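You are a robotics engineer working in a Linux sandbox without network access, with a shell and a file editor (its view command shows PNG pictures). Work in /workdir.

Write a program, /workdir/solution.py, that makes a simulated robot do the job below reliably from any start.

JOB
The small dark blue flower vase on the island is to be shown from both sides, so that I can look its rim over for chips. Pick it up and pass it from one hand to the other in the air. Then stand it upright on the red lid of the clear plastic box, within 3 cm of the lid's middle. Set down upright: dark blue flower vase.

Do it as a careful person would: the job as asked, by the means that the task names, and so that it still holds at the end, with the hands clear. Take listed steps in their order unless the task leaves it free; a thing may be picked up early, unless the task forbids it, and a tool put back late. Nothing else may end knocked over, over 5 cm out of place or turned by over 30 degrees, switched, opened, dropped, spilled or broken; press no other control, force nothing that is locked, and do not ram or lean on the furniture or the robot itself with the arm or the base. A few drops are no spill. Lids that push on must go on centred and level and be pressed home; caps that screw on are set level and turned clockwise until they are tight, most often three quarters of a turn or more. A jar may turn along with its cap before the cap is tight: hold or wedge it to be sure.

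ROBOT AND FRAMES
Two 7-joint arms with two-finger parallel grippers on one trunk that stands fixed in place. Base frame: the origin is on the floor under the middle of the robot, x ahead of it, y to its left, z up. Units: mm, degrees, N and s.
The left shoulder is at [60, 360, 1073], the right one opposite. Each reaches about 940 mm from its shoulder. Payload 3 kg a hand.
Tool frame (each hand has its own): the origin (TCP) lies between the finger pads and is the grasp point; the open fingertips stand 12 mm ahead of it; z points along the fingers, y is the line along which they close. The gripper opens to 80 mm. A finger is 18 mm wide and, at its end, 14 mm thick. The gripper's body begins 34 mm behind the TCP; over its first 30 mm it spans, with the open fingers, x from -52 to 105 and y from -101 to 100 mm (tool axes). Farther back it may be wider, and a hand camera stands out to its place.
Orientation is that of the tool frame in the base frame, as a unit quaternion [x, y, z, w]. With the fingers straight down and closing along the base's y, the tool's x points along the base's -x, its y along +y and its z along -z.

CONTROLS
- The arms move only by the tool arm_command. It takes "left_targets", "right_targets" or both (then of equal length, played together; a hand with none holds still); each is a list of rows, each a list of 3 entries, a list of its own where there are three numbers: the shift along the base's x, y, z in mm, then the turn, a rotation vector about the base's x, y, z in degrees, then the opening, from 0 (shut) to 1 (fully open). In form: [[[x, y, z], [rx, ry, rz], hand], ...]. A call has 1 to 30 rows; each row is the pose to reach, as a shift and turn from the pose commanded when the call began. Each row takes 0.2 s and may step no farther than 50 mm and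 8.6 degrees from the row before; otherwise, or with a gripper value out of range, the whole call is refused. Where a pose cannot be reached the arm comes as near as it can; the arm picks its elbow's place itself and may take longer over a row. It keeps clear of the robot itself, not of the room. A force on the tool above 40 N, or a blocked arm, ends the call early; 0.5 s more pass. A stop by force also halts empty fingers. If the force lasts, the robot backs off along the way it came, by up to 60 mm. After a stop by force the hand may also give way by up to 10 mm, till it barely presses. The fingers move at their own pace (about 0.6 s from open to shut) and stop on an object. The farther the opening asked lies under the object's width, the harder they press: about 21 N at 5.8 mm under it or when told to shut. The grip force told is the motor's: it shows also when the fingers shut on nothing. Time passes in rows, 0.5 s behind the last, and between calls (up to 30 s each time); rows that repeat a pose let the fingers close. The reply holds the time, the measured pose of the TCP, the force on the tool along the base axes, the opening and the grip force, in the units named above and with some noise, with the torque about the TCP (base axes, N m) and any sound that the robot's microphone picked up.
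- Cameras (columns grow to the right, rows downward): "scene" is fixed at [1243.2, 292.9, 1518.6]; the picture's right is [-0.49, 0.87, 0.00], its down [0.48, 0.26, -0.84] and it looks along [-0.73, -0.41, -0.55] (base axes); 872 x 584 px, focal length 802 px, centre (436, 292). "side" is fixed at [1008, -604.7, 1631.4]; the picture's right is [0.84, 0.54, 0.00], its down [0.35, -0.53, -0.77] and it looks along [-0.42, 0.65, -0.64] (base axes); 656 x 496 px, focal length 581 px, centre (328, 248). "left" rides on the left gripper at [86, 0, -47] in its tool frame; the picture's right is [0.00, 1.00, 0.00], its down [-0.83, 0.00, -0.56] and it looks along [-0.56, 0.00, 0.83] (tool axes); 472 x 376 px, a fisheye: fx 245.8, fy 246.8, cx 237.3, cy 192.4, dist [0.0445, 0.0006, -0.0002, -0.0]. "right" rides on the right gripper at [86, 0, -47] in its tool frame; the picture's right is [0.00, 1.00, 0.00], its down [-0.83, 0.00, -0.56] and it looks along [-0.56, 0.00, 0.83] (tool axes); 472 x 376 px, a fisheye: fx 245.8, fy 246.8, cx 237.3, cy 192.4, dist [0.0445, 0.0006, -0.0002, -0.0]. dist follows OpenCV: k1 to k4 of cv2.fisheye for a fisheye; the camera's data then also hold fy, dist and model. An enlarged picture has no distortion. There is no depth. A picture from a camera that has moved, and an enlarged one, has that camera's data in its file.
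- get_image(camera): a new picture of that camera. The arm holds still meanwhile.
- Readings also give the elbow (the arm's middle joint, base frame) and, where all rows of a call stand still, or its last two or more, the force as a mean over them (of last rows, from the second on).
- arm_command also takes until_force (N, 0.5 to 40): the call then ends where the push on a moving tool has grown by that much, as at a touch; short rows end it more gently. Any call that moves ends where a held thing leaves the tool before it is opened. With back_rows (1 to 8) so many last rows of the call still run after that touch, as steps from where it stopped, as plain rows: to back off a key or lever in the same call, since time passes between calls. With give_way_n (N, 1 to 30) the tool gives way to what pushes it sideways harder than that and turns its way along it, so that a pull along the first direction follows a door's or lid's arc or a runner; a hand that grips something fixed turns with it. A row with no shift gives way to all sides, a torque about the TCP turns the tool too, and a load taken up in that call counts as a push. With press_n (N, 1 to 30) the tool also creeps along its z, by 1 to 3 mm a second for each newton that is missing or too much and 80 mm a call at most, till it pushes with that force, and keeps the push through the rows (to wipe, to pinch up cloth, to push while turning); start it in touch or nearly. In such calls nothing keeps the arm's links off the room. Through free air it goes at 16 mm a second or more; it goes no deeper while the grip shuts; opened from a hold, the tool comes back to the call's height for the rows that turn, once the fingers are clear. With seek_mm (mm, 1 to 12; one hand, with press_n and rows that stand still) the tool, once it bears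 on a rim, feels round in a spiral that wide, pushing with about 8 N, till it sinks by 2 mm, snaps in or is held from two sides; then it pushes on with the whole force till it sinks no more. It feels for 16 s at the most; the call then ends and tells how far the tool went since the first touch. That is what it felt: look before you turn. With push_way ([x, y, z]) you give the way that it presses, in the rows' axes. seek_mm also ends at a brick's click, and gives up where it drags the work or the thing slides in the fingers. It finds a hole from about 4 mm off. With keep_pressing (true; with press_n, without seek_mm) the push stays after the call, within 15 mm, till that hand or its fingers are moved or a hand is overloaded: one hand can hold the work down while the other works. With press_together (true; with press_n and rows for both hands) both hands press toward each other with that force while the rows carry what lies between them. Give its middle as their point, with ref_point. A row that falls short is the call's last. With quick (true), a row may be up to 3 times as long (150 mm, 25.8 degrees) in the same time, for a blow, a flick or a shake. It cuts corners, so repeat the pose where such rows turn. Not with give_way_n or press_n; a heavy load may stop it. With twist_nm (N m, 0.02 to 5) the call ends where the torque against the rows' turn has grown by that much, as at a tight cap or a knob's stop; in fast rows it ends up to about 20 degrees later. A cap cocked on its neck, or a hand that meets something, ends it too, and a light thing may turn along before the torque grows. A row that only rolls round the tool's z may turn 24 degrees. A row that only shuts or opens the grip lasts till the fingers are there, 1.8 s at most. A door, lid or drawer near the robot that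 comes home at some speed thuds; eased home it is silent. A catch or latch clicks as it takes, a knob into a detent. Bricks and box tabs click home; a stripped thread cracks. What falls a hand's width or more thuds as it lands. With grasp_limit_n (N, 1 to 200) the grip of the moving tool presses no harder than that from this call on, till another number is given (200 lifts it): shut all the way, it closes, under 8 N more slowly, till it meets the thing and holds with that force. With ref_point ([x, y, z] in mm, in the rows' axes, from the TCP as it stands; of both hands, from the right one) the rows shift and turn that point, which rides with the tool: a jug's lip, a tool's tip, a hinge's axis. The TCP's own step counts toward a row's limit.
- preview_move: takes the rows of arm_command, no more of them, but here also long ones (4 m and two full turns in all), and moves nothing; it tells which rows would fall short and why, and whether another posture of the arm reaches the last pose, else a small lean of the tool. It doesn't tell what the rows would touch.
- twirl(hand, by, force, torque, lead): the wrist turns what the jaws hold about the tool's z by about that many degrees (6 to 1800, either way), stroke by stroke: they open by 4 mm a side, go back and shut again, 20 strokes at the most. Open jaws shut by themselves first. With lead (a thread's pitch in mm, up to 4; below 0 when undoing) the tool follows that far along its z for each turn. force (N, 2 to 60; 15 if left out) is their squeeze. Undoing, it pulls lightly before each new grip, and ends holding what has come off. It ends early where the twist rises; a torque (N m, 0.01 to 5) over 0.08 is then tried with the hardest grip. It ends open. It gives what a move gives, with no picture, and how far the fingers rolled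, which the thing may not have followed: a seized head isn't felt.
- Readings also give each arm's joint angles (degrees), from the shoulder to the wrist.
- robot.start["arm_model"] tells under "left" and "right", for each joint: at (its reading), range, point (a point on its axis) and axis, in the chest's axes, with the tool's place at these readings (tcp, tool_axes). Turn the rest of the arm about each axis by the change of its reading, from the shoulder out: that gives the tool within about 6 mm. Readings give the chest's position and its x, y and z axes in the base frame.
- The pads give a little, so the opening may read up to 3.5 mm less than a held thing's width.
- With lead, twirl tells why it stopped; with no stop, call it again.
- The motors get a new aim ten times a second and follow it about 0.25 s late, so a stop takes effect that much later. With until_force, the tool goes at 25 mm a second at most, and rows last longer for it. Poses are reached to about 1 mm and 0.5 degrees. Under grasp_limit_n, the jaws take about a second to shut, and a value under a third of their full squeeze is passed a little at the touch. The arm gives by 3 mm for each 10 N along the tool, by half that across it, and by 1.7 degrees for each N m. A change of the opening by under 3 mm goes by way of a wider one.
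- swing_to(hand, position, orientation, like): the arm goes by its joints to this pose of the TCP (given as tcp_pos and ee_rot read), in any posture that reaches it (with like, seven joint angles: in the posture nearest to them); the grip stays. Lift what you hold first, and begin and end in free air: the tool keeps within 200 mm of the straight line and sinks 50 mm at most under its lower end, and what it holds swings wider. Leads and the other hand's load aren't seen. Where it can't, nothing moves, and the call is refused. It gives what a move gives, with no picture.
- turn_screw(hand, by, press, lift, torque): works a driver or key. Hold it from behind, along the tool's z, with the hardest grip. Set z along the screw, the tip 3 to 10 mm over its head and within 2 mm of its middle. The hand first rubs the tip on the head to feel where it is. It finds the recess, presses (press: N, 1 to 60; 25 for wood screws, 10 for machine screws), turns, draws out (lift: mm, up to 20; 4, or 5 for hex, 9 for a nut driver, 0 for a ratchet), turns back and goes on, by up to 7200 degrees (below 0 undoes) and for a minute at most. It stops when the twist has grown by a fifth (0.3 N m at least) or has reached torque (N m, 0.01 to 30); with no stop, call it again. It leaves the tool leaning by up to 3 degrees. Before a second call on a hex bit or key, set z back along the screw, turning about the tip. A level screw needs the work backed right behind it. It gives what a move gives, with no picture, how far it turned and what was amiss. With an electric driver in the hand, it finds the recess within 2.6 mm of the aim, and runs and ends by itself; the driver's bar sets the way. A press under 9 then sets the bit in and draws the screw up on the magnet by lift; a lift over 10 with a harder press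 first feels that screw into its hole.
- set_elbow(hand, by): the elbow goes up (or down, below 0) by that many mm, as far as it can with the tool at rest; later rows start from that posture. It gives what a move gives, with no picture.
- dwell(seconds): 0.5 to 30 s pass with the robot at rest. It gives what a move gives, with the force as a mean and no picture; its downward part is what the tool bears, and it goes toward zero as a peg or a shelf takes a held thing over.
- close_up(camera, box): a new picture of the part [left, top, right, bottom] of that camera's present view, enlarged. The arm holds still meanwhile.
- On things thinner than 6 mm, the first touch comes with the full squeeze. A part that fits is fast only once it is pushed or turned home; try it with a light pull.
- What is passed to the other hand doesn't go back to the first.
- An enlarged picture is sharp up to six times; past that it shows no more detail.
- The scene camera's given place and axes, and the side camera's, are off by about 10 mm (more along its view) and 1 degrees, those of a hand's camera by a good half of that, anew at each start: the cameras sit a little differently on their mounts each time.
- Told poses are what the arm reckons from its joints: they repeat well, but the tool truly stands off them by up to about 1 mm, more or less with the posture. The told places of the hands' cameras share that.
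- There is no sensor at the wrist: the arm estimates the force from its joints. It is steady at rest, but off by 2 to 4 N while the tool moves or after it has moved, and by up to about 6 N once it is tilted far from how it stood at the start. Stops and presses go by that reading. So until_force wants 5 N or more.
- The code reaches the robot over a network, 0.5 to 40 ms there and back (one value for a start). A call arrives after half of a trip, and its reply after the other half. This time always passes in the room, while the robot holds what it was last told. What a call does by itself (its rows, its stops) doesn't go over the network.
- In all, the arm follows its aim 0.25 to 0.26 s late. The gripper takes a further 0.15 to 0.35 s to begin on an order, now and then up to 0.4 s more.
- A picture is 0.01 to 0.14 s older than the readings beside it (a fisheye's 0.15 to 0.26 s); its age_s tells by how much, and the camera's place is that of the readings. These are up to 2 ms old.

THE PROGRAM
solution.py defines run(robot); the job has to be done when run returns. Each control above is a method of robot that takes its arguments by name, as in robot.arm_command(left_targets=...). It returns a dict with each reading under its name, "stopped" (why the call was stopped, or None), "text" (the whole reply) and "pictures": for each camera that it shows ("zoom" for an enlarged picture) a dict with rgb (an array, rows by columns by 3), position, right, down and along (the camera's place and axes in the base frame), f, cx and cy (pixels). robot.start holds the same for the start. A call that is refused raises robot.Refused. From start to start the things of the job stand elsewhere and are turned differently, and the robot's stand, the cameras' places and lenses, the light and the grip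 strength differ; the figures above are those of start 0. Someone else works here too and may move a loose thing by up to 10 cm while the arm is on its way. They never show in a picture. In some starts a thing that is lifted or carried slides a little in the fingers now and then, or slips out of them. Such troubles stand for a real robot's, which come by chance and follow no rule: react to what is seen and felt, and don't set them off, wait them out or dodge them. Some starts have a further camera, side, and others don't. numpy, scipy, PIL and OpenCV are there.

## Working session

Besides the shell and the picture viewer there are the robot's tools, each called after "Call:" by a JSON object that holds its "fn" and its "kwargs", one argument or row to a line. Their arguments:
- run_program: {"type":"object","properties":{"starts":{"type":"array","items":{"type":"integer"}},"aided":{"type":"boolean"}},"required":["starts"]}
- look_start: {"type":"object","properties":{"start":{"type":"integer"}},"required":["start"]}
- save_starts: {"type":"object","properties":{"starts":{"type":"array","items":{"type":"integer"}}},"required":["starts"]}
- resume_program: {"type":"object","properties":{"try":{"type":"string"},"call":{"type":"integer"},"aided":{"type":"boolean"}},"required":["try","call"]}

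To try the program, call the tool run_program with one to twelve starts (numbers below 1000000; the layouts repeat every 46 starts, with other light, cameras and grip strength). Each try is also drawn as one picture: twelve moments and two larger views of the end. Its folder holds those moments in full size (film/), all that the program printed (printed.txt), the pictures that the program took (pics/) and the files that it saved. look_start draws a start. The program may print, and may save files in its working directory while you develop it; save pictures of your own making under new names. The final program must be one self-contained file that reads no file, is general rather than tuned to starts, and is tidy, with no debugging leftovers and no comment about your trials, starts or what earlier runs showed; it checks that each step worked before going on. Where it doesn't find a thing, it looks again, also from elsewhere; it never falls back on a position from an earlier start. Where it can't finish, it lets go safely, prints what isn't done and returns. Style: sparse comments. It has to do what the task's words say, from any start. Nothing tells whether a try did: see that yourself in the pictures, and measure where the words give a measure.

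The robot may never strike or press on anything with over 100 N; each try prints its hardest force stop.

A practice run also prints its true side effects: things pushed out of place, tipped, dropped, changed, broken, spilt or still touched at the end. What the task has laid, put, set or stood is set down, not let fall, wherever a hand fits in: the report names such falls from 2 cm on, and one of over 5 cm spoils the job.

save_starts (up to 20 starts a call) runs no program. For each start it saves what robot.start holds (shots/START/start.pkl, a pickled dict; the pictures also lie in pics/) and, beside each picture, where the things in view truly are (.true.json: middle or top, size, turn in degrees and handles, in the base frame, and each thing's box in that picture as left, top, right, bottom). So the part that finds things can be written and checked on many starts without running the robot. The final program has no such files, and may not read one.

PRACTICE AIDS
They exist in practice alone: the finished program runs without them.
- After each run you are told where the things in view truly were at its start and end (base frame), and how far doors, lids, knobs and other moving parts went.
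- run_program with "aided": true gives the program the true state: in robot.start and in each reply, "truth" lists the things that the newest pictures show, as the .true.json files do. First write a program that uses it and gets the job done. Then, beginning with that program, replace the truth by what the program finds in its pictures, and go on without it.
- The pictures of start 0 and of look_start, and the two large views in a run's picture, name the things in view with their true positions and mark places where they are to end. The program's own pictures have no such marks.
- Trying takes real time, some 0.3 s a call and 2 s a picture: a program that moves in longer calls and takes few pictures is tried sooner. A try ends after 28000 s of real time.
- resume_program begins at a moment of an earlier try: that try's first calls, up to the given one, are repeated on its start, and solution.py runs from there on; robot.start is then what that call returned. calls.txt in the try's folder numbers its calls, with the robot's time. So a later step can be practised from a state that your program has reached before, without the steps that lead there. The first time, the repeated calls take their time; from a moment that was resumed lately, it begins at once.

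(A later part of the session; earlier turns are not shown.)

```bash
cd /workdir; for s in 16 22 23; do echo == $s; grep "DROP\|^find_vase\|^survey" runs/015_start$s/out.txt | tail -3| cut -c1-200; done; for s in 2 15 20; do echo == $s; sed -n '/DROP/,$p' runs/015_start$s/out.txt | grep "^plan\|^survey\|^track\|^sense\|##\|^set_down" | cut -c1-190; done
```

```text
== 16
## DROP right 1 height 53
find_vase 2.7s ('[923.2, 38.7, 941.7] tilt 100 hd -12', 0.75)
survey 4.5s (('[923.2, 38.7, 941.7] tilt 100 hd -12', 'T', ([927.0, 38.0, 939.0], 100, -98.0)), [815.6, -72.1, 984.3], ([820.0, -73.0, 973.0], 0, -90.0))
== 22
## DROP right 2 height 87
find_vase 2.7s ('[875.9, -41.2, 940.9] tilt 100 hd -28', 0.68)
survey 4.3s (('[875.9, -41.2, 940.9] tilt 100 hd -28', 'T', ([879.0, -40.0, 939.0], 100, -110.0)), [717.2, -132.5, 983.5], ([720.0, -132.0, 973.0], 0, -90.0))
== 23
## DROP right 2 height 63
find_vase 2.9s ('[854.5, 97.4, 940.7] tilt 100 hd -29', 0.8)
survey 4.8s (('[854.5, 97.4, 940.7] tilt 100 hd -29', 'T', ([859.0, 99.0, 939.0], 100, -116.0)), [717.3, 25.6, 983.4], ([720.0, 26.0, 973.0], 0, -90.0))
== 2
## DROP right 2 height 44
## Looking again, as the right hand was stopped: the held thing left the tool.
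survey 4.3s (('[808.6, -141.1, 968.6] tilt 0 hd 3', 'T', ([816.0, -141.0, 972.0], 0, -95.0)), [812.1, -261.1, 979.1], ([820.0, -260.0, 973.0], 0, -90.0))
plan 0.0s ('right', '[808.6, -141.1, 968.6] tilt 0 hd 56', 'grasp', [0.82, 0.0, -0.57], [0.0, 0.0, 67.0], None, 1)
track 0.6s ('[820.5, -136.0, 968.6] tilt 0 hd 56', 'T', ([816.0, -141.0, 972.0], 0, -95.0))
track 0.2s ('[819.0, -138.6, 968.6] tilt 0 hd 56', 'T', ([816.0, -141.0, 972.0], 0, -95.0))
track 0.4s ('[894.4, -114.4, 968.6] tilt 0 hd 56', 'T', ([889.0, -118.0, 972.0], 0, -94.0))
plan 0.0s ('right', '[894.4, -114.4, 968.6] tilt 0 hd 56', 'grasp', [0.82, 0.0, -0.57], [0.0, 0.0, 67.0], None, 1)
track 0.2s ('[892.6, -112.9, 968.6] tilt 0 hd 56', 'T', ([889.0, -118.0, 972.0], 0, -94.0))
track 0.4s ('[891.9, -115.0, 968.6] tilt 0 hd 56', 'T', ([889.0, -118.0, 972.0], 0, -94.0))
track 0.4s ('[891.0, -116.2, 968.6] tilt 0 hd 56', 'T', ([889.0, -118.0, 972.0], 0, -94.0))
track 0.4s ('[889.8, -118.2, 968.6] tilt 0 hd 56', 'T', ([889.0, -118.0, 972.0], 0, -94.0))
sense_held 0.3s ('[888.6, -120.6, 991.7] tilt 1 hd 57', 'h 99.0', 'T', ([889.0, -118.0, 997.0], 1, -94.0))
sense_held 0.3s ('[814.6, -262.4, 1062.3] tilt 2 hd 57', 'h 94.0', 'T', ([816.0, -259.0, 1063.0], 2, -93.0))
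set_down 0.0s ('[814.6, -262.4, 1062.3] tilt 2 hd 57', 'T', ([816.0, -259.0, 1036.0], 2, -93.0))
survey 4.7s (('[810.0, -256.7, 1033.2] tilt 0 hd 1', 'T', ([816.0, -257.0, 1036.0], 0, -93.0)), [813.4, -260.2, 979.2], ([820.0, -260.0, 973.0], 0, -90.0))
## Done: the vase went from hand to hand and stands on the lid.
== 15
## DROP right 0 height 54
## Looking again, as the right hand was stopped: the held thing left the tool.
survey 4.5s (('[680.7, 65.3, 940.4] tilt 100 hd 167', 'T', ([683.0, 66.0, 936.0], 104, -95.0)), [863.0, -150.5, 983.2], ([865.0, -150.0, 973.0], 0, -90.0))
plan 0.0s ('right', '[680.7, 65.3, 940.4] tilt 100 hd 167', 'grasp', [0.99, 0.0, -0.14], [-4.0, 0.0, 68.0], None, 21)
track 0.2s ('[678.8, 66.7, 940.5] tilt 100 hd 168', 'T', ([683.0, 66.0, 936.0], 104, -95.0))
track 0.2s ('[677.5, 66.6, 940.5] tilt 100 hd 168', 'T', ([683.0, 66.0, 936.0], 104, -95.0))
track 0.4s ('[677.1, 66.8, 940.5] tilt 100 hd 168', 'T', ([683.0, 66.0, 936.0], 104, -95.0))
track 0.9s ('[675.9, 66.3, 940.5] tilt 100 hd 168', 'T', ([683.0, 66.0, 936.0], 104, -95.0))
sense_held 0.5s ('[727.1, 58.6, 997.4] tilt 1 hd 77', 'h 98.4', 'T', ([729.0, 62.0, 992.0], 3, 142.0))
sense_held 0.3s ('[727.4, 60.3, 994.3] tilt 1 hd 77', 'h 101.0', 'T', ([730.0, 62.0, 992.0], 3, 142.0))
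sense_held 0.3s ('[852.2, -145.2, 1060.8] tilt 1 hd 75', 'h 101.7', 'T', ([854.0, -144.0, 1059.0], 2, 140.0))
sense_held 0.3s ('[860.8, -148.3, 1061.5] tilt 1 hd 75', 'h 102.4', 'T', ([863.0, -147.0, 1061.0], 1, 139.0))
set_down 0.0s ('[860.8, -148.3, 1061.5] tilt 1 hd 75', 'T', ([864.0, -147.0, 1036.0], 1, 139.0))
survey 4.6s (('[862.9, -148.5, 1037.3] tilt 0 hd -7', 'T', ([864.0, -148.0, 1036.0], 0, 139.0)), [862.8, -150.8, 983.3], ([865.0, -150.0, 973.0], 0, -90.0))
## Done: the vase went from hand to hand and stands on the lid.
== 20
## DROP right 3 height 89
## Looking again, as the right hand was stopped: the held thing left the tool.
survey 4.3s (('[770.7, -62.2, 941.1] tilt 100 hd 84', 'T', ([773.0, -62.0, 939.0], 100, 138.0)), [767.5, -271.7, 983.7], ([770.0, -272.0, 973.0], 0, -90.0))
plan 0.1s ('right', '[770.7, -62.2, 941.1] tilt 100 hd 84', 'grasp', [0.91, 0.0, 0.42], [-7.0, 0.0, -3.0], None, 12)
track 0.6s ('[773.9, -61.0, 941.1] tilt 100 hd 86', 'T', ([773.0, -62.0, 939.0], 100, 138.0))
track 0.1s ('[774.1, -61.3, 941.1] tilt 100 hd 86', 'T', ([773.0, -62.0, 939.0], 100, 138.0))
track 0.3s ('[774.4, -61.5, 941.1] tilt 100 hd 86', 'T', ([773.0, -62.0, 939.0], 100, 138.0))
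track 0.3s ('[773.4, -61.8, 941.1] tilt 100 hd 87', 'T', ([773.0, -62.0, 939.0], 100, 138.0))
## Looking again, as the right hand was stopped: stopped in row 4 (right hand): the held thing left the tool; the commanded pose is now the measured one.
survey 4.4s (('[791.3, -15.3, 941.0] tilt 100 hd 95', 'T', ([795.0, -15.0, 938.0], 100, 9.0)), [768.1, -272.2, 983.7], ([770.0, -272.0, 973.0], 0, -90.0))
plan 0.7s ('right', '[791.3, -15.3, 941.0] tilt 100 hd 95', 'grasp', [0.96, -0.2, 0.17], [-8.0, 2.0, -1.0], None, 11)
track 0.3s ('[793.5, -13.4, 941.0] tilt 100 hd 95', 'T', ([795.0, -15.0, 938.0], 100, 9.0))
track 0.2s ('[794.1, -13.7, 941.0] tilt 100 hd 95', 'T', ([795.0, -15.0, 938.0], 100, 9.0))
track 0.3s ('[794.3, -13.6, 941.0] tilt 100 hd 95', 'T', ([795.0, -15.0, 938.0], 100, 9.0))
track 0.3s ('[794.7, -13.7, 941.0] tilt 100 hd 95', 'T', ([795.0, -15.0, 938.0], 100, 9.0))
set_down 0.0s ('[739.7, -22.8, 966.8] tilt 100 hd 140', 'T', ([741.0, -22.0, 938.0], 100, 54.0))
survey 4.9s (('[737.8, -22.8, 941.0] tilt 100 hd 140', 'T', ([741.0, -22.0, 938.0], 100, 54.0)), [768.3, -271.9, 983.7], ([770.0, -272.0, 973.0], 0, -90.0))
plan 0.0s ('right', '[737.8, -22.8, 941.0] tilt 100 hd 140', 'grasp', [0.99, 0.0, -0.14], [-4.0, 0.0, 68.0], None, 19)
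track 0.1s ('[737.7, -21.5, 941.0] tilt 100 hd 139', 'T', ([741.0, -22.0, 938.0], 100, 54.0))
track 0.3s ('[739.6, -21.7, 941.0] tilt 100 hd 140', 'T', ([741.0, -22.0, 938.0], 100, 54.0))
track 0.3s ('[739.4, -21.6, 941.0] tilt 100 hd 140', 'T', ([741.0, -22.0, 938.0], 100, 54.0))
track 0.3s ('[739.9, -21.6, 941.0] tilt 100 hd 140', 'T', ([741.0, -22.0, 938.0], 100, 54.0))
sense_held 0.4s ('[763.5, -33.0, 999.4] tilt 11 hd 70', 'h 97.6', 'T', ([764.0, -30.0, 998.0], 10, -45.0))
sense_held 0.2s ('[764.3, -27.5, 997.5] tilt 1 hd 70', 'h 98.7', 'T', ([765.0, -25.0, 996.0], 0, -46.0))
sense_held 0.3s ('[766.8, -156.5, 1068.8] tilt 0 hd 69', 'h 92.7', 'T', ([768.0, -154.0, 1067.0], 1, -47.0))
sense_held 0.3s ('[770.8, -270.9, 1062.6] tilt 0 hd 68', 'h 92.9', 'T', ([772.0, -269.0, 1061.0], 1, -48.0))
set_down 0.0s ('[770.8, -270.9, 1062.6] tilt 0 hd 68', 'T', ([772.0, -269.0, 1036.0], 1, -48.0))
survey 5.3s (('[769.9, -269.4, 1037.6] tilt 0 hd -0', 'T', ([773.0, -269.0, 1036.0], 0, -48.0)), [767.6, -272.2, 983.7], ([770.0, -272.0, 973.0], 0, -90.0))
## Done: the vase went from hand to hand and stands on the lid.
```

View /workdir/runs/015_start20/film.png

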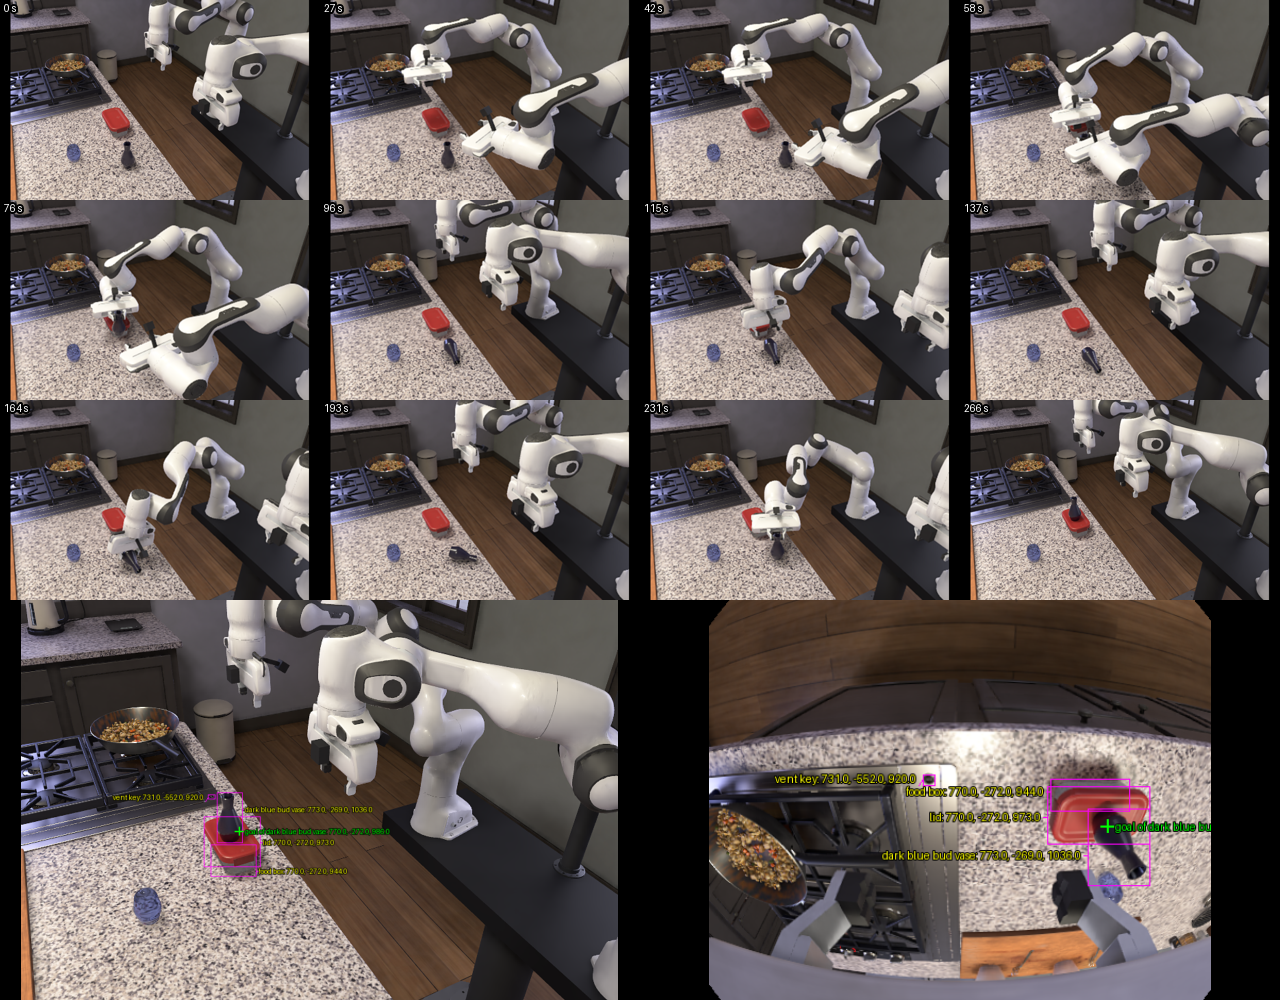

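```bash
cd /workdir && cat dev/build.sh && wc -l dev/p1.py dev/p2.py && cat dev/p1.py
```

```text
#!/bin/bash
cd /workdir; cat dev/p1.py dev/p2.py > dev/final.py
cat dev/final.py "$@" > solution.py; python3 -c "import ast;ast.parse(open('solution.py').read())"; python3 -c "import solution"
  474 dev/p1.py
  579 dev/p2.py
 1053 total
"""Pass the dark blue vase from the left hand to the right and stand it on the red lid."""
from collections import namedtuple
from itertools import chain, islice, product

import cv2
import numpy as np
from scipy.optimize import least_squares
from scipy.spatial.transform import Rotation

ORIGIN, UP = np.zeros(3), np.array([0.0, 0.0, 1.0])
HANDS = ("left", "right")
SIDE = {"left": 1, "right": -1}
OTHER = {"left": "right", "right": "left"}

PROFILE = [(0, 22), (30, 30), (85, 12.5), (115, 15)]  # vase: height, radius
BELLY, NECK = 30, 97                                  # heights on the vase
LYING = 100                                           # tilt of a vase on its side
LID_HALF = np.array([82, 49])
LID_TOP, LID_SEAT = 68, 64.5                          # above the counter
THING_HEIGHT = 90                                     # allowed for other things on the counter
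VASE_DOUBT = (30, 30, 1, 0.3, 0.3, 40)
HELD_DOUBT = (3, 3, 10, 3, 3, 0.1)
LID_DOUBT = (30, 30, 1.5, 0.1, 0.1, 40)


# ---------------------------------------------------------------- geometry

def unit(v):
    return v / np.linalg.norm(v, axis=-1, keepdims=True)


def turn(vector):
    return Rotation.from_rotvec(vector).as_matrix()


def yaw(degrees):
    return turn(UP * np.radians(degrees))


def pitch(degrees):
    return turn([0, np.radians(degrees), 0])


def lying(heading):
    return yaw(heading) @ pitch(LYING)


def span(a, b):
    return np.linalg.norm((a - b)[..., :2], axis=-1)


class Pose(namedtuple("Pose", "p R")):
    def __call__(self, points):
        return points @ self.R.T + self.p

    def __mul__(self, other):
        return Pose(self(other.p), self.R @ other.R)

    def local(self, points):
        return (points - self.p) @ self.R

    def inverse(self):
        return Pose(-self.p @ self.R, self.R.T)

    def moved(self, shift):
        return Pose(self.p + shift, self.R)

    @property
    def z(self):
        return self.R[:, 2]

    @property
    def tilt(self):
        return np.degrees(np.arccos(np.clip(self.R[2, 2], -1, 1)))


def heading_of(pose):
    """The yaw of a frame that was pitched and then yawed."""
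    return np.degrees(np.arctan2(-pose.R[0, 1], pose.R[1, 1]))


def hand_boxes(width):
    """The hand as boxes in its tool frame: fingertips, links, body, plug, wrist, camera."""
    w = width / 2
    fingers = [[(-9, s * a, z0), (9, s * b, z1)]
               for a, b, z0, z1 in ((w, w + 15, -8, 11), (w + 4, w + 27, -36, -8)) for s in (1, -1)]
    rest = [[(-28, -101, -100), (28, 101, -34)], [(-52, -17, -80), (-20, 17, -34)],
            [(-46, -46, -230), (46, 46, -100)], [(20, -20, -75), (105, 20, -34)]]
    return np.sort(np.array(fingers + rest, float), axis=1)


def ring(radius, z, count=40):
    a = np.arange(count) * 2 * np.pi / count
    return np.stack([radius * np.cos(a), radius * np.sin(a), np.full(count, z)], 1)


def rounded(half, corner, z):
    arc = ring(corner, z, 32)
    return arc + np.sign(np.round(arc, 6) + 1e-9) * [*(half - corner), 0]


def corners(*ranges):
    return np.array(list(product(*ranges)), float)


def plan_grid(middle, half, cell):
    x, y = np.meshgrid(*[np.arange(-h, h, cell) for h in half], indexing="ij")
    return middle + np.stack([x, y, 0 * x], -1)


# ------------------------------------------------------------------ vision

# Convex parts about the origin, a loop that shows inside the outline, and
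# a picture tone in which the thing is darker than what is behind it.
Shape = namedtuple("Shape", "parts loop tone")

RINGS = [ring(r, z - BELLY) for z, r in PROFILE]
VASE = Shape([np.vstack(RINGS[:3]), np.vstack(RINGS[2:])], RINGS[3], "warm")
LID = Shape([np.vstack([rounded(LID_HALF, 27, z) for z in (-17, 0)])]
            + [corners((s * 82, s * 84), (-25, 25), (-25, -8)) for s in (1, -1)], None, "pale")


def pads(width):
    a = np.linspace(0, np.pi, 9)
    side = np.vstack([np.stack([9 * np.cos(a), 2.8 + 9 * np.sin(a)], 1), [[-9, -6.4], [9, -6.4]]])
    return Shape([np.vstack([np.insert(side, 1, s * (width / 2 + t), 1) for t in (0.3, 10.2)])
                  for s in (1, -1)], None, "bright")


class View:
    """A hand camera's picture, with where both hands were when it was taken."""

    def __init__(self, picture, hand, tools, widths):
        self.picture, self.tool, self.width = picture, tools[hand], widths[hand]
        self.covers = [(tools[h], hand_boxes(widths[h])[:-1 if h == hand else None]) for h in HANDS]
        self.rgb = picture["rgb"].astype(np.float32)
        red, green, blue = cv2.split(self.rgb)
        warmth = np.log((red + 8) / (blue + 8))
        self.tones = {"bright": np.log(self.rgb.max(-1) + 8),
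                      "warm": np.log(red + 8) + 3 * np.clip(warmth - np.median(warmth), -0.35, 0.15),
                      "pale": np.minimum(np.log((green + 4) / (red + 4)), 0)}
        self.scale = np.array([picture["f"], picture["fy"]])
        self.centre = np.array([picture["cx"], picture["cy"]])
        self.mounted(np.zeros(6), masked=False)

    def mounted(self, error, masked=True):
        axes = np.stack([self.picture[k] for k in ("right", "down", "along")], 1)
        self.eye = self.picture["position"] + axes @ error[:3]
        self.R = axes @ turn(error[3:])
        self.depth = self.hand_depth() if masked else None
        return self

    def bend(self, angle):
        return angle * np.polyval([*self.picture["dist"][::-1], 1], angle * angle)

    def hand_depth(self):
        """Distance to the hands for every second pixel; 0 outside the lens's circle."""
        rows, columns = self.rgb.shape[:2]
        m = (np.stack(np.meshgrid(np.arange(0, columns, 2), np.arange(0, rows, 2)), -1)
             - self.centre + 1e-3) / self.scale
        table = np.linspace(0, 1.5, 100)
        angle = np.interp(np.linalg.norm(m, axis=-1), self.bend(table), table)
        rays = np.dstack([unit(m) * np.sin(angle)[..., None], np.cos(angle)]) @ self.R.T
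        depth = np.where(angle < 1.05, 1e4, 0)
        for tool, boxes in self.covers:
            eye = tool.local(self.eye)[:, None, None]
            slope = 1 / (np.moveaxis(rays @ tool.R, -1, 0) + 1e-9)
            for low, high in boxes[..., None, None]:
                a, b = (low - 1 - eye) * slope, (high + 1 - eye) * slope
                near, far = np.minimum(a, b).max(0), np.maximum(a, b).min(0)
                depth = np.where((0 < near) & (near < far), np.minimum(depth, near), depth)
        return depth.astype(np.float32)

    def project(self, points):
        d = (points - self.eye) @ self.R
        r = np.hypot(d[..., 0], d[..., 1]) + 1e-9
        angle = np.minimum(np.arctan2(r, d[..., 2]), 1.5)
        return d[..., :2] * (self.bend(angle) / r)[..., None] * self.scale + self.centre

    def sample(self, image, points):
        """The image at a 2-d array of points; nan where they are out of sight."""
        uv = self.project(points).astype(np.float32)
        values = cv2.remap(image, uv, None, cv2.INTER_LINEAR, borderValue=(np.nan,) * 4)
        if self.depth is not None:
            depth = cv2.remap(self.depth, uv / 2, None, cv2.INTER_NEAREST)
            values[depth < np.linalg.norm(points - self.eye, axis=-1)] = np.nan
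        return values

    def pixel(self, point):
        return np.linalg.norm(point - self.eye) / self.scale[0]


def outline(eye, shape, pose, step):
    """Points on the shape's outline as seen from eye, and their outward normals."""
    look = unit(pose.p - eye)
    across = unit(np.cross(look, np.eye(3)[np.argmin(abs(look))]))
    basis = np.stack([across, np.cross(look, across), look], 1)

    def flat(points):
        d = (points - eye) @ basis
        return d[:, :2] * np.linalg.norm(pose.p - eye) / np.maximum(d[:, 2:], 1)

    parts = [pose(p) for p in shape.parts]
    if shape.loop is not None and unit(eye - pose(shape.loop[0])) @ pose.z > 0.3:
        parts.append(pose(shape.loop))
    hulls = [p[cv2.convexHull(flat(p).astype(np.float32), returnPoints=False).ravel()] for p in parts]
    points, normals = [], []
    for i, hull in enumerate(hulls):
        edge = np.roll(hull, -1, 0) - hull
        length = np.r_[0, np.cumsum(np.linalg.norm(flat(hull + edge) - flat(hull), axis=1))]
        t = np.arange(step / 2, length[-1], step)
        k = np.searchsorted(length, t) - 1
        x = hull[k] + edge[k] * ((t - length[k]) / np.diff(length)[k])[:, None]
        keep = np.ones(len(x), bool)
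        for j, other in enumerate(hulls):
            if j != i and i < len(shape.parts):
                e, d = unit(flat(np.roll(other, -1, 0)) - flat(other)), flat(x)[:, None] - flat(other)
                keep &= (e[:, 0] * d[..., 1] - e[:, 1] * d[..., 0]).min(1) < -0.2
        points.append(x[keep])
        normals.append(unit(np.cross(edge[k], x - eye))[keep])
    return np.vstack(points), np.vstack(normals)


def peak(a, b, c):
    return np.clip((a - c) / np.minimum(2 * (a + c - 2 * b), -1e-6), -1, 1)


def match(view, shape, pose, reach, step=2.5):
    """Outline points in sight, their normals, the offset of the edge next to each and its weight."""
    points, normals = outline(view.eye, shape, pose, step)
    pixel = view.pixel(pose.p)
    gap = max(reach / 12, pixel / 2)
    k, n = max(2, round(max(2 * pixel, reach / 2, 1.5) / gap)), max(2, int(np.ceil(reach / gap)))
    s = np.arange(-n - k, n + k + 1) * gap
    across = np.exp(view.sample(view.tones[shape.tone], points[:, None] + s[:, None] * normals[:, None]))
    seen = np.isfinite(across).all(1)
    weights = np.exp(-0.5 * (np.arange(1, k + 1) / (0.6 * k)) ** 2)
    windows = np.lib.stride_tricks.sliding_window_view(across, 2 * k + 1, 1)[seen]
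    outer, inner = windows[..., k + 1:] @ weights, windows[..., :k] @ weights[::-1]
    rise = (outer - inner) / (outer + inner).mean(1, keepdims=True)
    s = s[k:-k]
    j = np.clip((rise * np.exp(-0.5 * (s / reach) ** 2)).argmax(1), 1, 2 * n - 1)
    i = np.arange(len(j))
    offset = s[j] + gap * peak(rise[i, j - 1], rise[i, j], rise[i, j + 1])
    trust = np.clip(rise[i, j] / 0.3, 0, 1) / np.hypot(1, 3 * offset / max(reach, 2 * pixel))
    return points[seen], normals[seen], offset, trust / max(pixel, 0.7)


def contrast(views, shape, pose, shifts=np.zeros((1, 3)), band=1.5):
    """For each shift of the pose, how well its outline shows: -1 to 1, near 0 where it is out of sight."""
    total, count = 0.0, 0.2
    for view in views:
        points, normals = outline(view.eye, shape, pose, 2 * band)
        width = max(band, 1.3 * view.pixel(pose.p))
        inner, outer = [sum(view.sample(view.tones[shape.tone], points + s * normals + shifts[:, None])
                            for s in (side * width, side * width * 2)) / 2 for side in (-1, 1)]
        rise = np.clip((outer - inner) / 0.6, -1, 1)
        total, count = total + np.nan_to_num(rise).mean(1), count + np.isfinite(rise).mean(1)
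    return total / count


def fit(views, shape, pose, doubt, pivot):
    """Move the pose onto the edges; doubt is along x, y, z (mm) and about them (degrees) at the pivot."""
    stiffness = 5 / np.r_[doubt[:3], np.radians(doubt[3:])]
    x, now, pivot = np.zeros(6), pose, pose(pivot)
    for reach in (4, 4, 3, 3, 2, 2):
        rows, wanted = [np.diag(stiffness)], [-stiffness * x]
        for view in views:
            points, normals, offset, trust = match(view, shape, now, reach)
            rows.append(np.hstack([normals, np.cross(points - pivot - x[:3], normals)]) * trust[:, None])
            wanted.append(offset * trust)
        x += np.linalg.lstsq(np.vstack(rows), np.concatenate(wanted), rcond=None)[0]
        now = Pose(pivot + x[:3], turn(x[3:])) * pose.moved(-pivot)
    return now


def best(scored):
    return max(scored, key=lambda pair: pair[1], default=(None, 0))


def search(views, shape, guesses, within, doubt, pivot=ORIGIN):
    """The pose near one of the guesses that fits the pictures best, and its contrast."""
    shifts = corners(*[np.arange(-w, w + 1, 5) for w in within])
    rough = []
    for guess in guesses:
        score = contrast(views, shape, guess, shifts, band=3.5)
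        rough.append((guess.moved(shifts[score.argmax()]), score.max()))
    rough.sort(key=lambda r: -r[1])
    fine = [fit(views, shape, pose, doubt, pivot) for pose, _ in rough[:4]]
    return best((pose, contrast(views, shape, pose)[0]) for pose in fine)


def search_vase(views, guesses, within, doubt=VASE_DOUBT, pivot=ORIGIN):
    """The vase has to be both bluer and darker than what is round it."""
    vase, blue = search(views, VASE, guesses, within, doubt, pivot)
    return vase, min(blue, contrast(views, VASE._replace(tone="bright"), vase)[0] + 0.2)


def grain(view, grid):
    level = np.log(np.nan_to_num(view.sample(view.rgb, grid).mean(-1)) + 10)
    return cv2.GaussianBlur(level, (0, 0), 0.8) - cv2.GaussianBlur(level, (0, 0), 5)


def parallax(views, height):
    """Camera turn and counter height from the counter's grain in two views a step apart in y."""
    grid = plan_grid(np.r_[(views[0].eye + views[1].eye)[:2] / 2 + [250, 0], height], (350, 400), 2.0)
    a, b = [grain(view, grid) for view in views]
    pairs = []
    for i, j in product(range(20, a.shape[0] - 20, 12), range(36, a.shape[1] - 36, 12)):
        m = cv2.matchTemplate(b[i - 16:i + 17, j - 32:j + 33], a[i - 12:i + 13, j - 12:j + 13],
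                              cv2.TM_CCOEFF_NORMED)
        k, n = np.unravel_index(m.argmax(), m.shape)
        if m[k, n] > 0.7 and 0 < k < 8 and 0 < n < 40:
            shift = np.array([k - 4 + peak(*m[k - 1:k + 2, n]), n - 20 + peak(*m[k, n - 1:n + 2]), 0])
            pairs.append([grid[i, j], grid[i, j] + 2 * shift])
    if len(pairs) < 40:
        return None
    pairs = np.array(pairs)
    shifts = pairs[:, 1, 1] - pairs[:, 0, 1]
    usual = shifts[np.argmax((abs(shifts[:, None] - shifts) < 2).sum(1))]
    pairs = pairs[abs(shifts - usual) < 4]

    def miss(x):
        hits = []
        for k, view in enumerate(views):
            rays = (pairs[:, k] - view.eye) @ view.R @ (view.R @ turn(x[:3])).T
            hits.append(view.eye + rays * (x[3] - view.eye[2]) / rays[:, 2:])
        return np.r_[(hits[0] - hits[1])[:, :2].ravel() / 0.3, x[:3] / 0.01]

    x = least_squares(miss, [0, 0, 0, height], loss="cauchy", x_scale=[0.01, 0.01, 0.01, 5]).x
    return x[:3], x[3], pairs[:, 0]


def mount_error(views, camera_turn):
    """Where the camera really sits, from where it sees its own finger pads."""
    error = np.r_[0, 0, 0, camera_turn]
    side = np.arange(-12, 12.1, 1.5)
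    shifts = corners(side, side, np.arange(-24, 24.1, 2))
    score = 0
    for view in views:
        points, normals = outline(view.mounted(error, masked=False).eye, pads(view.width), view.tool, 3)
        level = cv2.GaussianBlur(view.tones["bright"], (0, 0), 1.5)
        points = points - (shifts @ view.R.T)[:, None]
        rise = view.sample(level, points + 1.2 * normals) - view.sample(level, points - 1.2 * normals)
        score = score + np.clip(np.nan_to_num(rise), -0.3, 0.6).mean(1)
    error[:3] = shifts[score.argmax()]
    for reach in (2, 1.5, 1, 1):
        rows, wanted = [], []
        for view in views:
            view.mounted(error, masked=False)
            _, normals, offset, trust = match(view, pads(view.width), view.tool, reach, step=1.5)
            rows.append(-(normals @ view.R) * trust[:, None])
            wanted.append(offset * trust)
        error[:3] += np.linalg.lstsq(np.vstack(rows), np.concatenate(wanted), rcond=None)[0]
    return error


class Counter:
    """A plan of the counter top: its extent, the box and whatever else stands on it."""
    CELL = 4

    def __init__(self, height, bare_points):
        self.height, self.bare_points = height, bare_points
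        self.grid = plan_grid(np.array([800, 0, height]), (440, 680), self.CELL)
        self.spots = self.grid[::4, ::4].reshape(-1, 3)
        self.ever_bare = np.zeros(self.grid.shape[:2], bool)
        self.lid = self.to_edge = self.to_thing = None

    def cells(self, points):
        return np.round((points - self.grid[0, 0])[..., :2] / self.CELL).astype(np.int32)

    def at(self, layer, points):
        i = np.clip(self.cells(points), 0, np.array(layer.shape) - 1)
        return layer[i[..., 0], i[..., 1]]

    def distance(self, free):
        return cv2.distanceTransform(np.pad(free, 1).astype(np.uint8), cv2.DIST_L2, 5)[1:-1, 1:-1] * self.CELL

    def bare(self, view):
        """Where the view shows the counter's own colour and grain, and where it shows anything."""
        level = view.tones["bright"]
        fine = abs(cv2.GaussianBlur(level, (0, 0), 0.8) - cv2.GaussianBlur(level, (0, 0), 2.5))
        layers = np.dstack([np.log(cv2.GaussianBlur(view.rgb, (0, 0), 2.5) + 8),
                            np.log(cv2.GaussianBlur(fine, (0, 0), 3) + 1e-3)])
        d = view.sample(layers, self.grid) - np.nanmedian(view.sample(layers, self.bare_points[None])[0], 0)
        colour = d[..., :3]
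        return ((colour.mean(-1) > -0.4) & (np.ptp(colour, axis=-1) < 0.2) & (d[..., 3] > -0.9),
                np.isfinite(d[..., 0]))

    def chart_extent(self, views):
        for view in views:
            self.ever_bare |= self.bare(view)[0]
        solid = cv2.morphologyEx(self.ever_bare.astype(np.uint8), cv2.MORPH_OPEN, np.ones((9, 9)))
        self.to_edge = self.distance(cv2.morphologyEx(solid, cv2.MORPH_CLOSE, np.ones((3, 75))))

    def chart_things(self, views, vase):
        box = self.lid(corners((-84, 84), (-49, 49), (-LID_TOP, 0)))
        bare, odd = False, False
        for view in views:
            known = np.zeros(self.ever_bare.shape, np.uint8)
            for points in (box, vase(np.vstack(RINGS))):
                rays = points - view.eye
                cells = self.cells(view.eye + rays * (self.height - view.eye[2]) / rays[:, 2:])
                cv2.fillConvexPoly(known, cv2.convexHull(cells[:, ::-1].copy()), 1)
            empty, seen = self.bare(view)
            bare, odd = bare | empty, odd | (seen & (cv2.dilate(known, np.ones((9, 9))) == 0))
        things = (odd & ~bare & (self.to_edge > 30) & (self.to_box(self.grid) > 60)).astype(np.uint8)
        self.to_thing = self.distance(cv2.morphologyEx(things, cv2.MORPH_OPEN, np.ones((5, 5))) == 0)

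    def dark_spots(self, views, tone, height, radius, count):
        """Places that high over the counter that look darker than what is round them at that radius."""
        grid = self.grid[::2, ::2] + height * UP
        total, weight = 0.0, 0.3
        for view in views:
            level = cv2.GaussianBlur(np.exp(view.tones[tone]), (0, 0), 2)
            level = np.minimum(level / np.nanmedian(view.sample(level, self.bare_points[None])), 1)
            ray = unit(grid - view.eye)
            u = unit(np.cross(ray, UP))
            inner, outer = [np.sort([view.sample(level, grid + a * u + b * np.cross(ray, u))
                                     for a, b, _ in ring(r, 0, 8)], 0) for r in (radius / 3, radius)]
            rise = outer[2:4].mean(0) - inner[:7].mean(0)
            total, weight = total + np.nan_to_num(rise), weight + np.isfinite(rise)
        score = (total / weight * (self.at(self.to_edge, grid) > 15)).astype(np.float32)
        tops = (score == cv2.dilate(score, np.ones((9, 9)))) & (score > 0.05)
        return grid[tops][np.argsort(-score[tops])[:count]]

    def find_lid(self, views):
        spots = self.dark_spots(views, "pale", LID_TOP - 8, 105, 3)
        return best(search(views, LID, [Pose(spot + 8 * UP, yaw(a)) for a in range(0, 180, 15)],
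                           (40, 40, 0), LID_DOUBT) for spot in spots)

    def find_vase(self, views, near):
        spots = list(self.dark_spots(views, "warm", BELLY, 45, 5))
        spots += [self.lid(np.array([x, 0, LID_SEAT - LID_TOP + BELLY])) for x in (-40, 40)]
        turns = [np.eye(3)] + [lying(a) for a in range(0, 360, 20)]
        found = [search_vase(views, [Pose(spot, R) for R in turns], (40, 40, 0)) for spot in spots]
        return best((vase, score - max(span(vase.p, near) - 250, 0) / 2000) for vase, score in found)

    def to_box(self, points):
        d = self.lid.local(points)
        d = np.concatenate([abs(d[..., :2]) - [84, 49], d[..., 2:]], -1)
        return np.linalg.norm(np.maximum(d, 0), axis=-1) + np.minimum(d.max(-1), 0)

    def clearance(self, points):
        """How far the points are from the box and the other things."""
        things = np.maximum(self.at(self.to_thing, points) - 15, points[:, 2] - self.height - THING_HEIGHT)
        return min(things.min(), self.to_box(points).min())

    def free_spots(self, point, cost, count):
        """Indices of spots some way apart, with room round them and near the point, the best first."""
        spots = self.spots
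        cost = (cost + 0.3 * span(spots, point) + np.maximum(220 - self.at(self.to_edge, spots), 0)
                + 4 * np.maximum(110 - self.at(self.to_edge, spots), 0)
                + 4 * np.maximum(150 - self.to_box(spots), 0)
                + 4 * np.maximum(120 - self.at(self.to_thing, spots), 0))
        for _ in range(count):
            i = cost.argmin()
            cost[span(spots, spots[i]) < 45] = np.inf
            yield i

    def follow_lid(self, views):
        lid, score = search(views, LID, [self.lid], (0, 0, 0), LID_DOUBT)
        if score < 0.6:
            guesses = [self.lid.moved(shift) for shift in corners((-80, 0, 80), (-80, 0, 80), [0])]
            moved, better = search(views, LID, guesses, (40, 40, 0), LID_DOUBT)
            if better > score + 0.15:
                lid, score = moved, better
        if score > 0.5:
            self.lid = Pose(np.r_[lid.p[:2], self.height + LID_TOP], yaw(heading_of(lid)))

    def support(self, point):
        """The height of what lies under the point."""
        on_lid = (abs(self.lid.local(point)[:2]) < LID_HALF).all()
        return self.lid.p[2] - LID_TOP + LID_SEAT if on_lid else self.height
```

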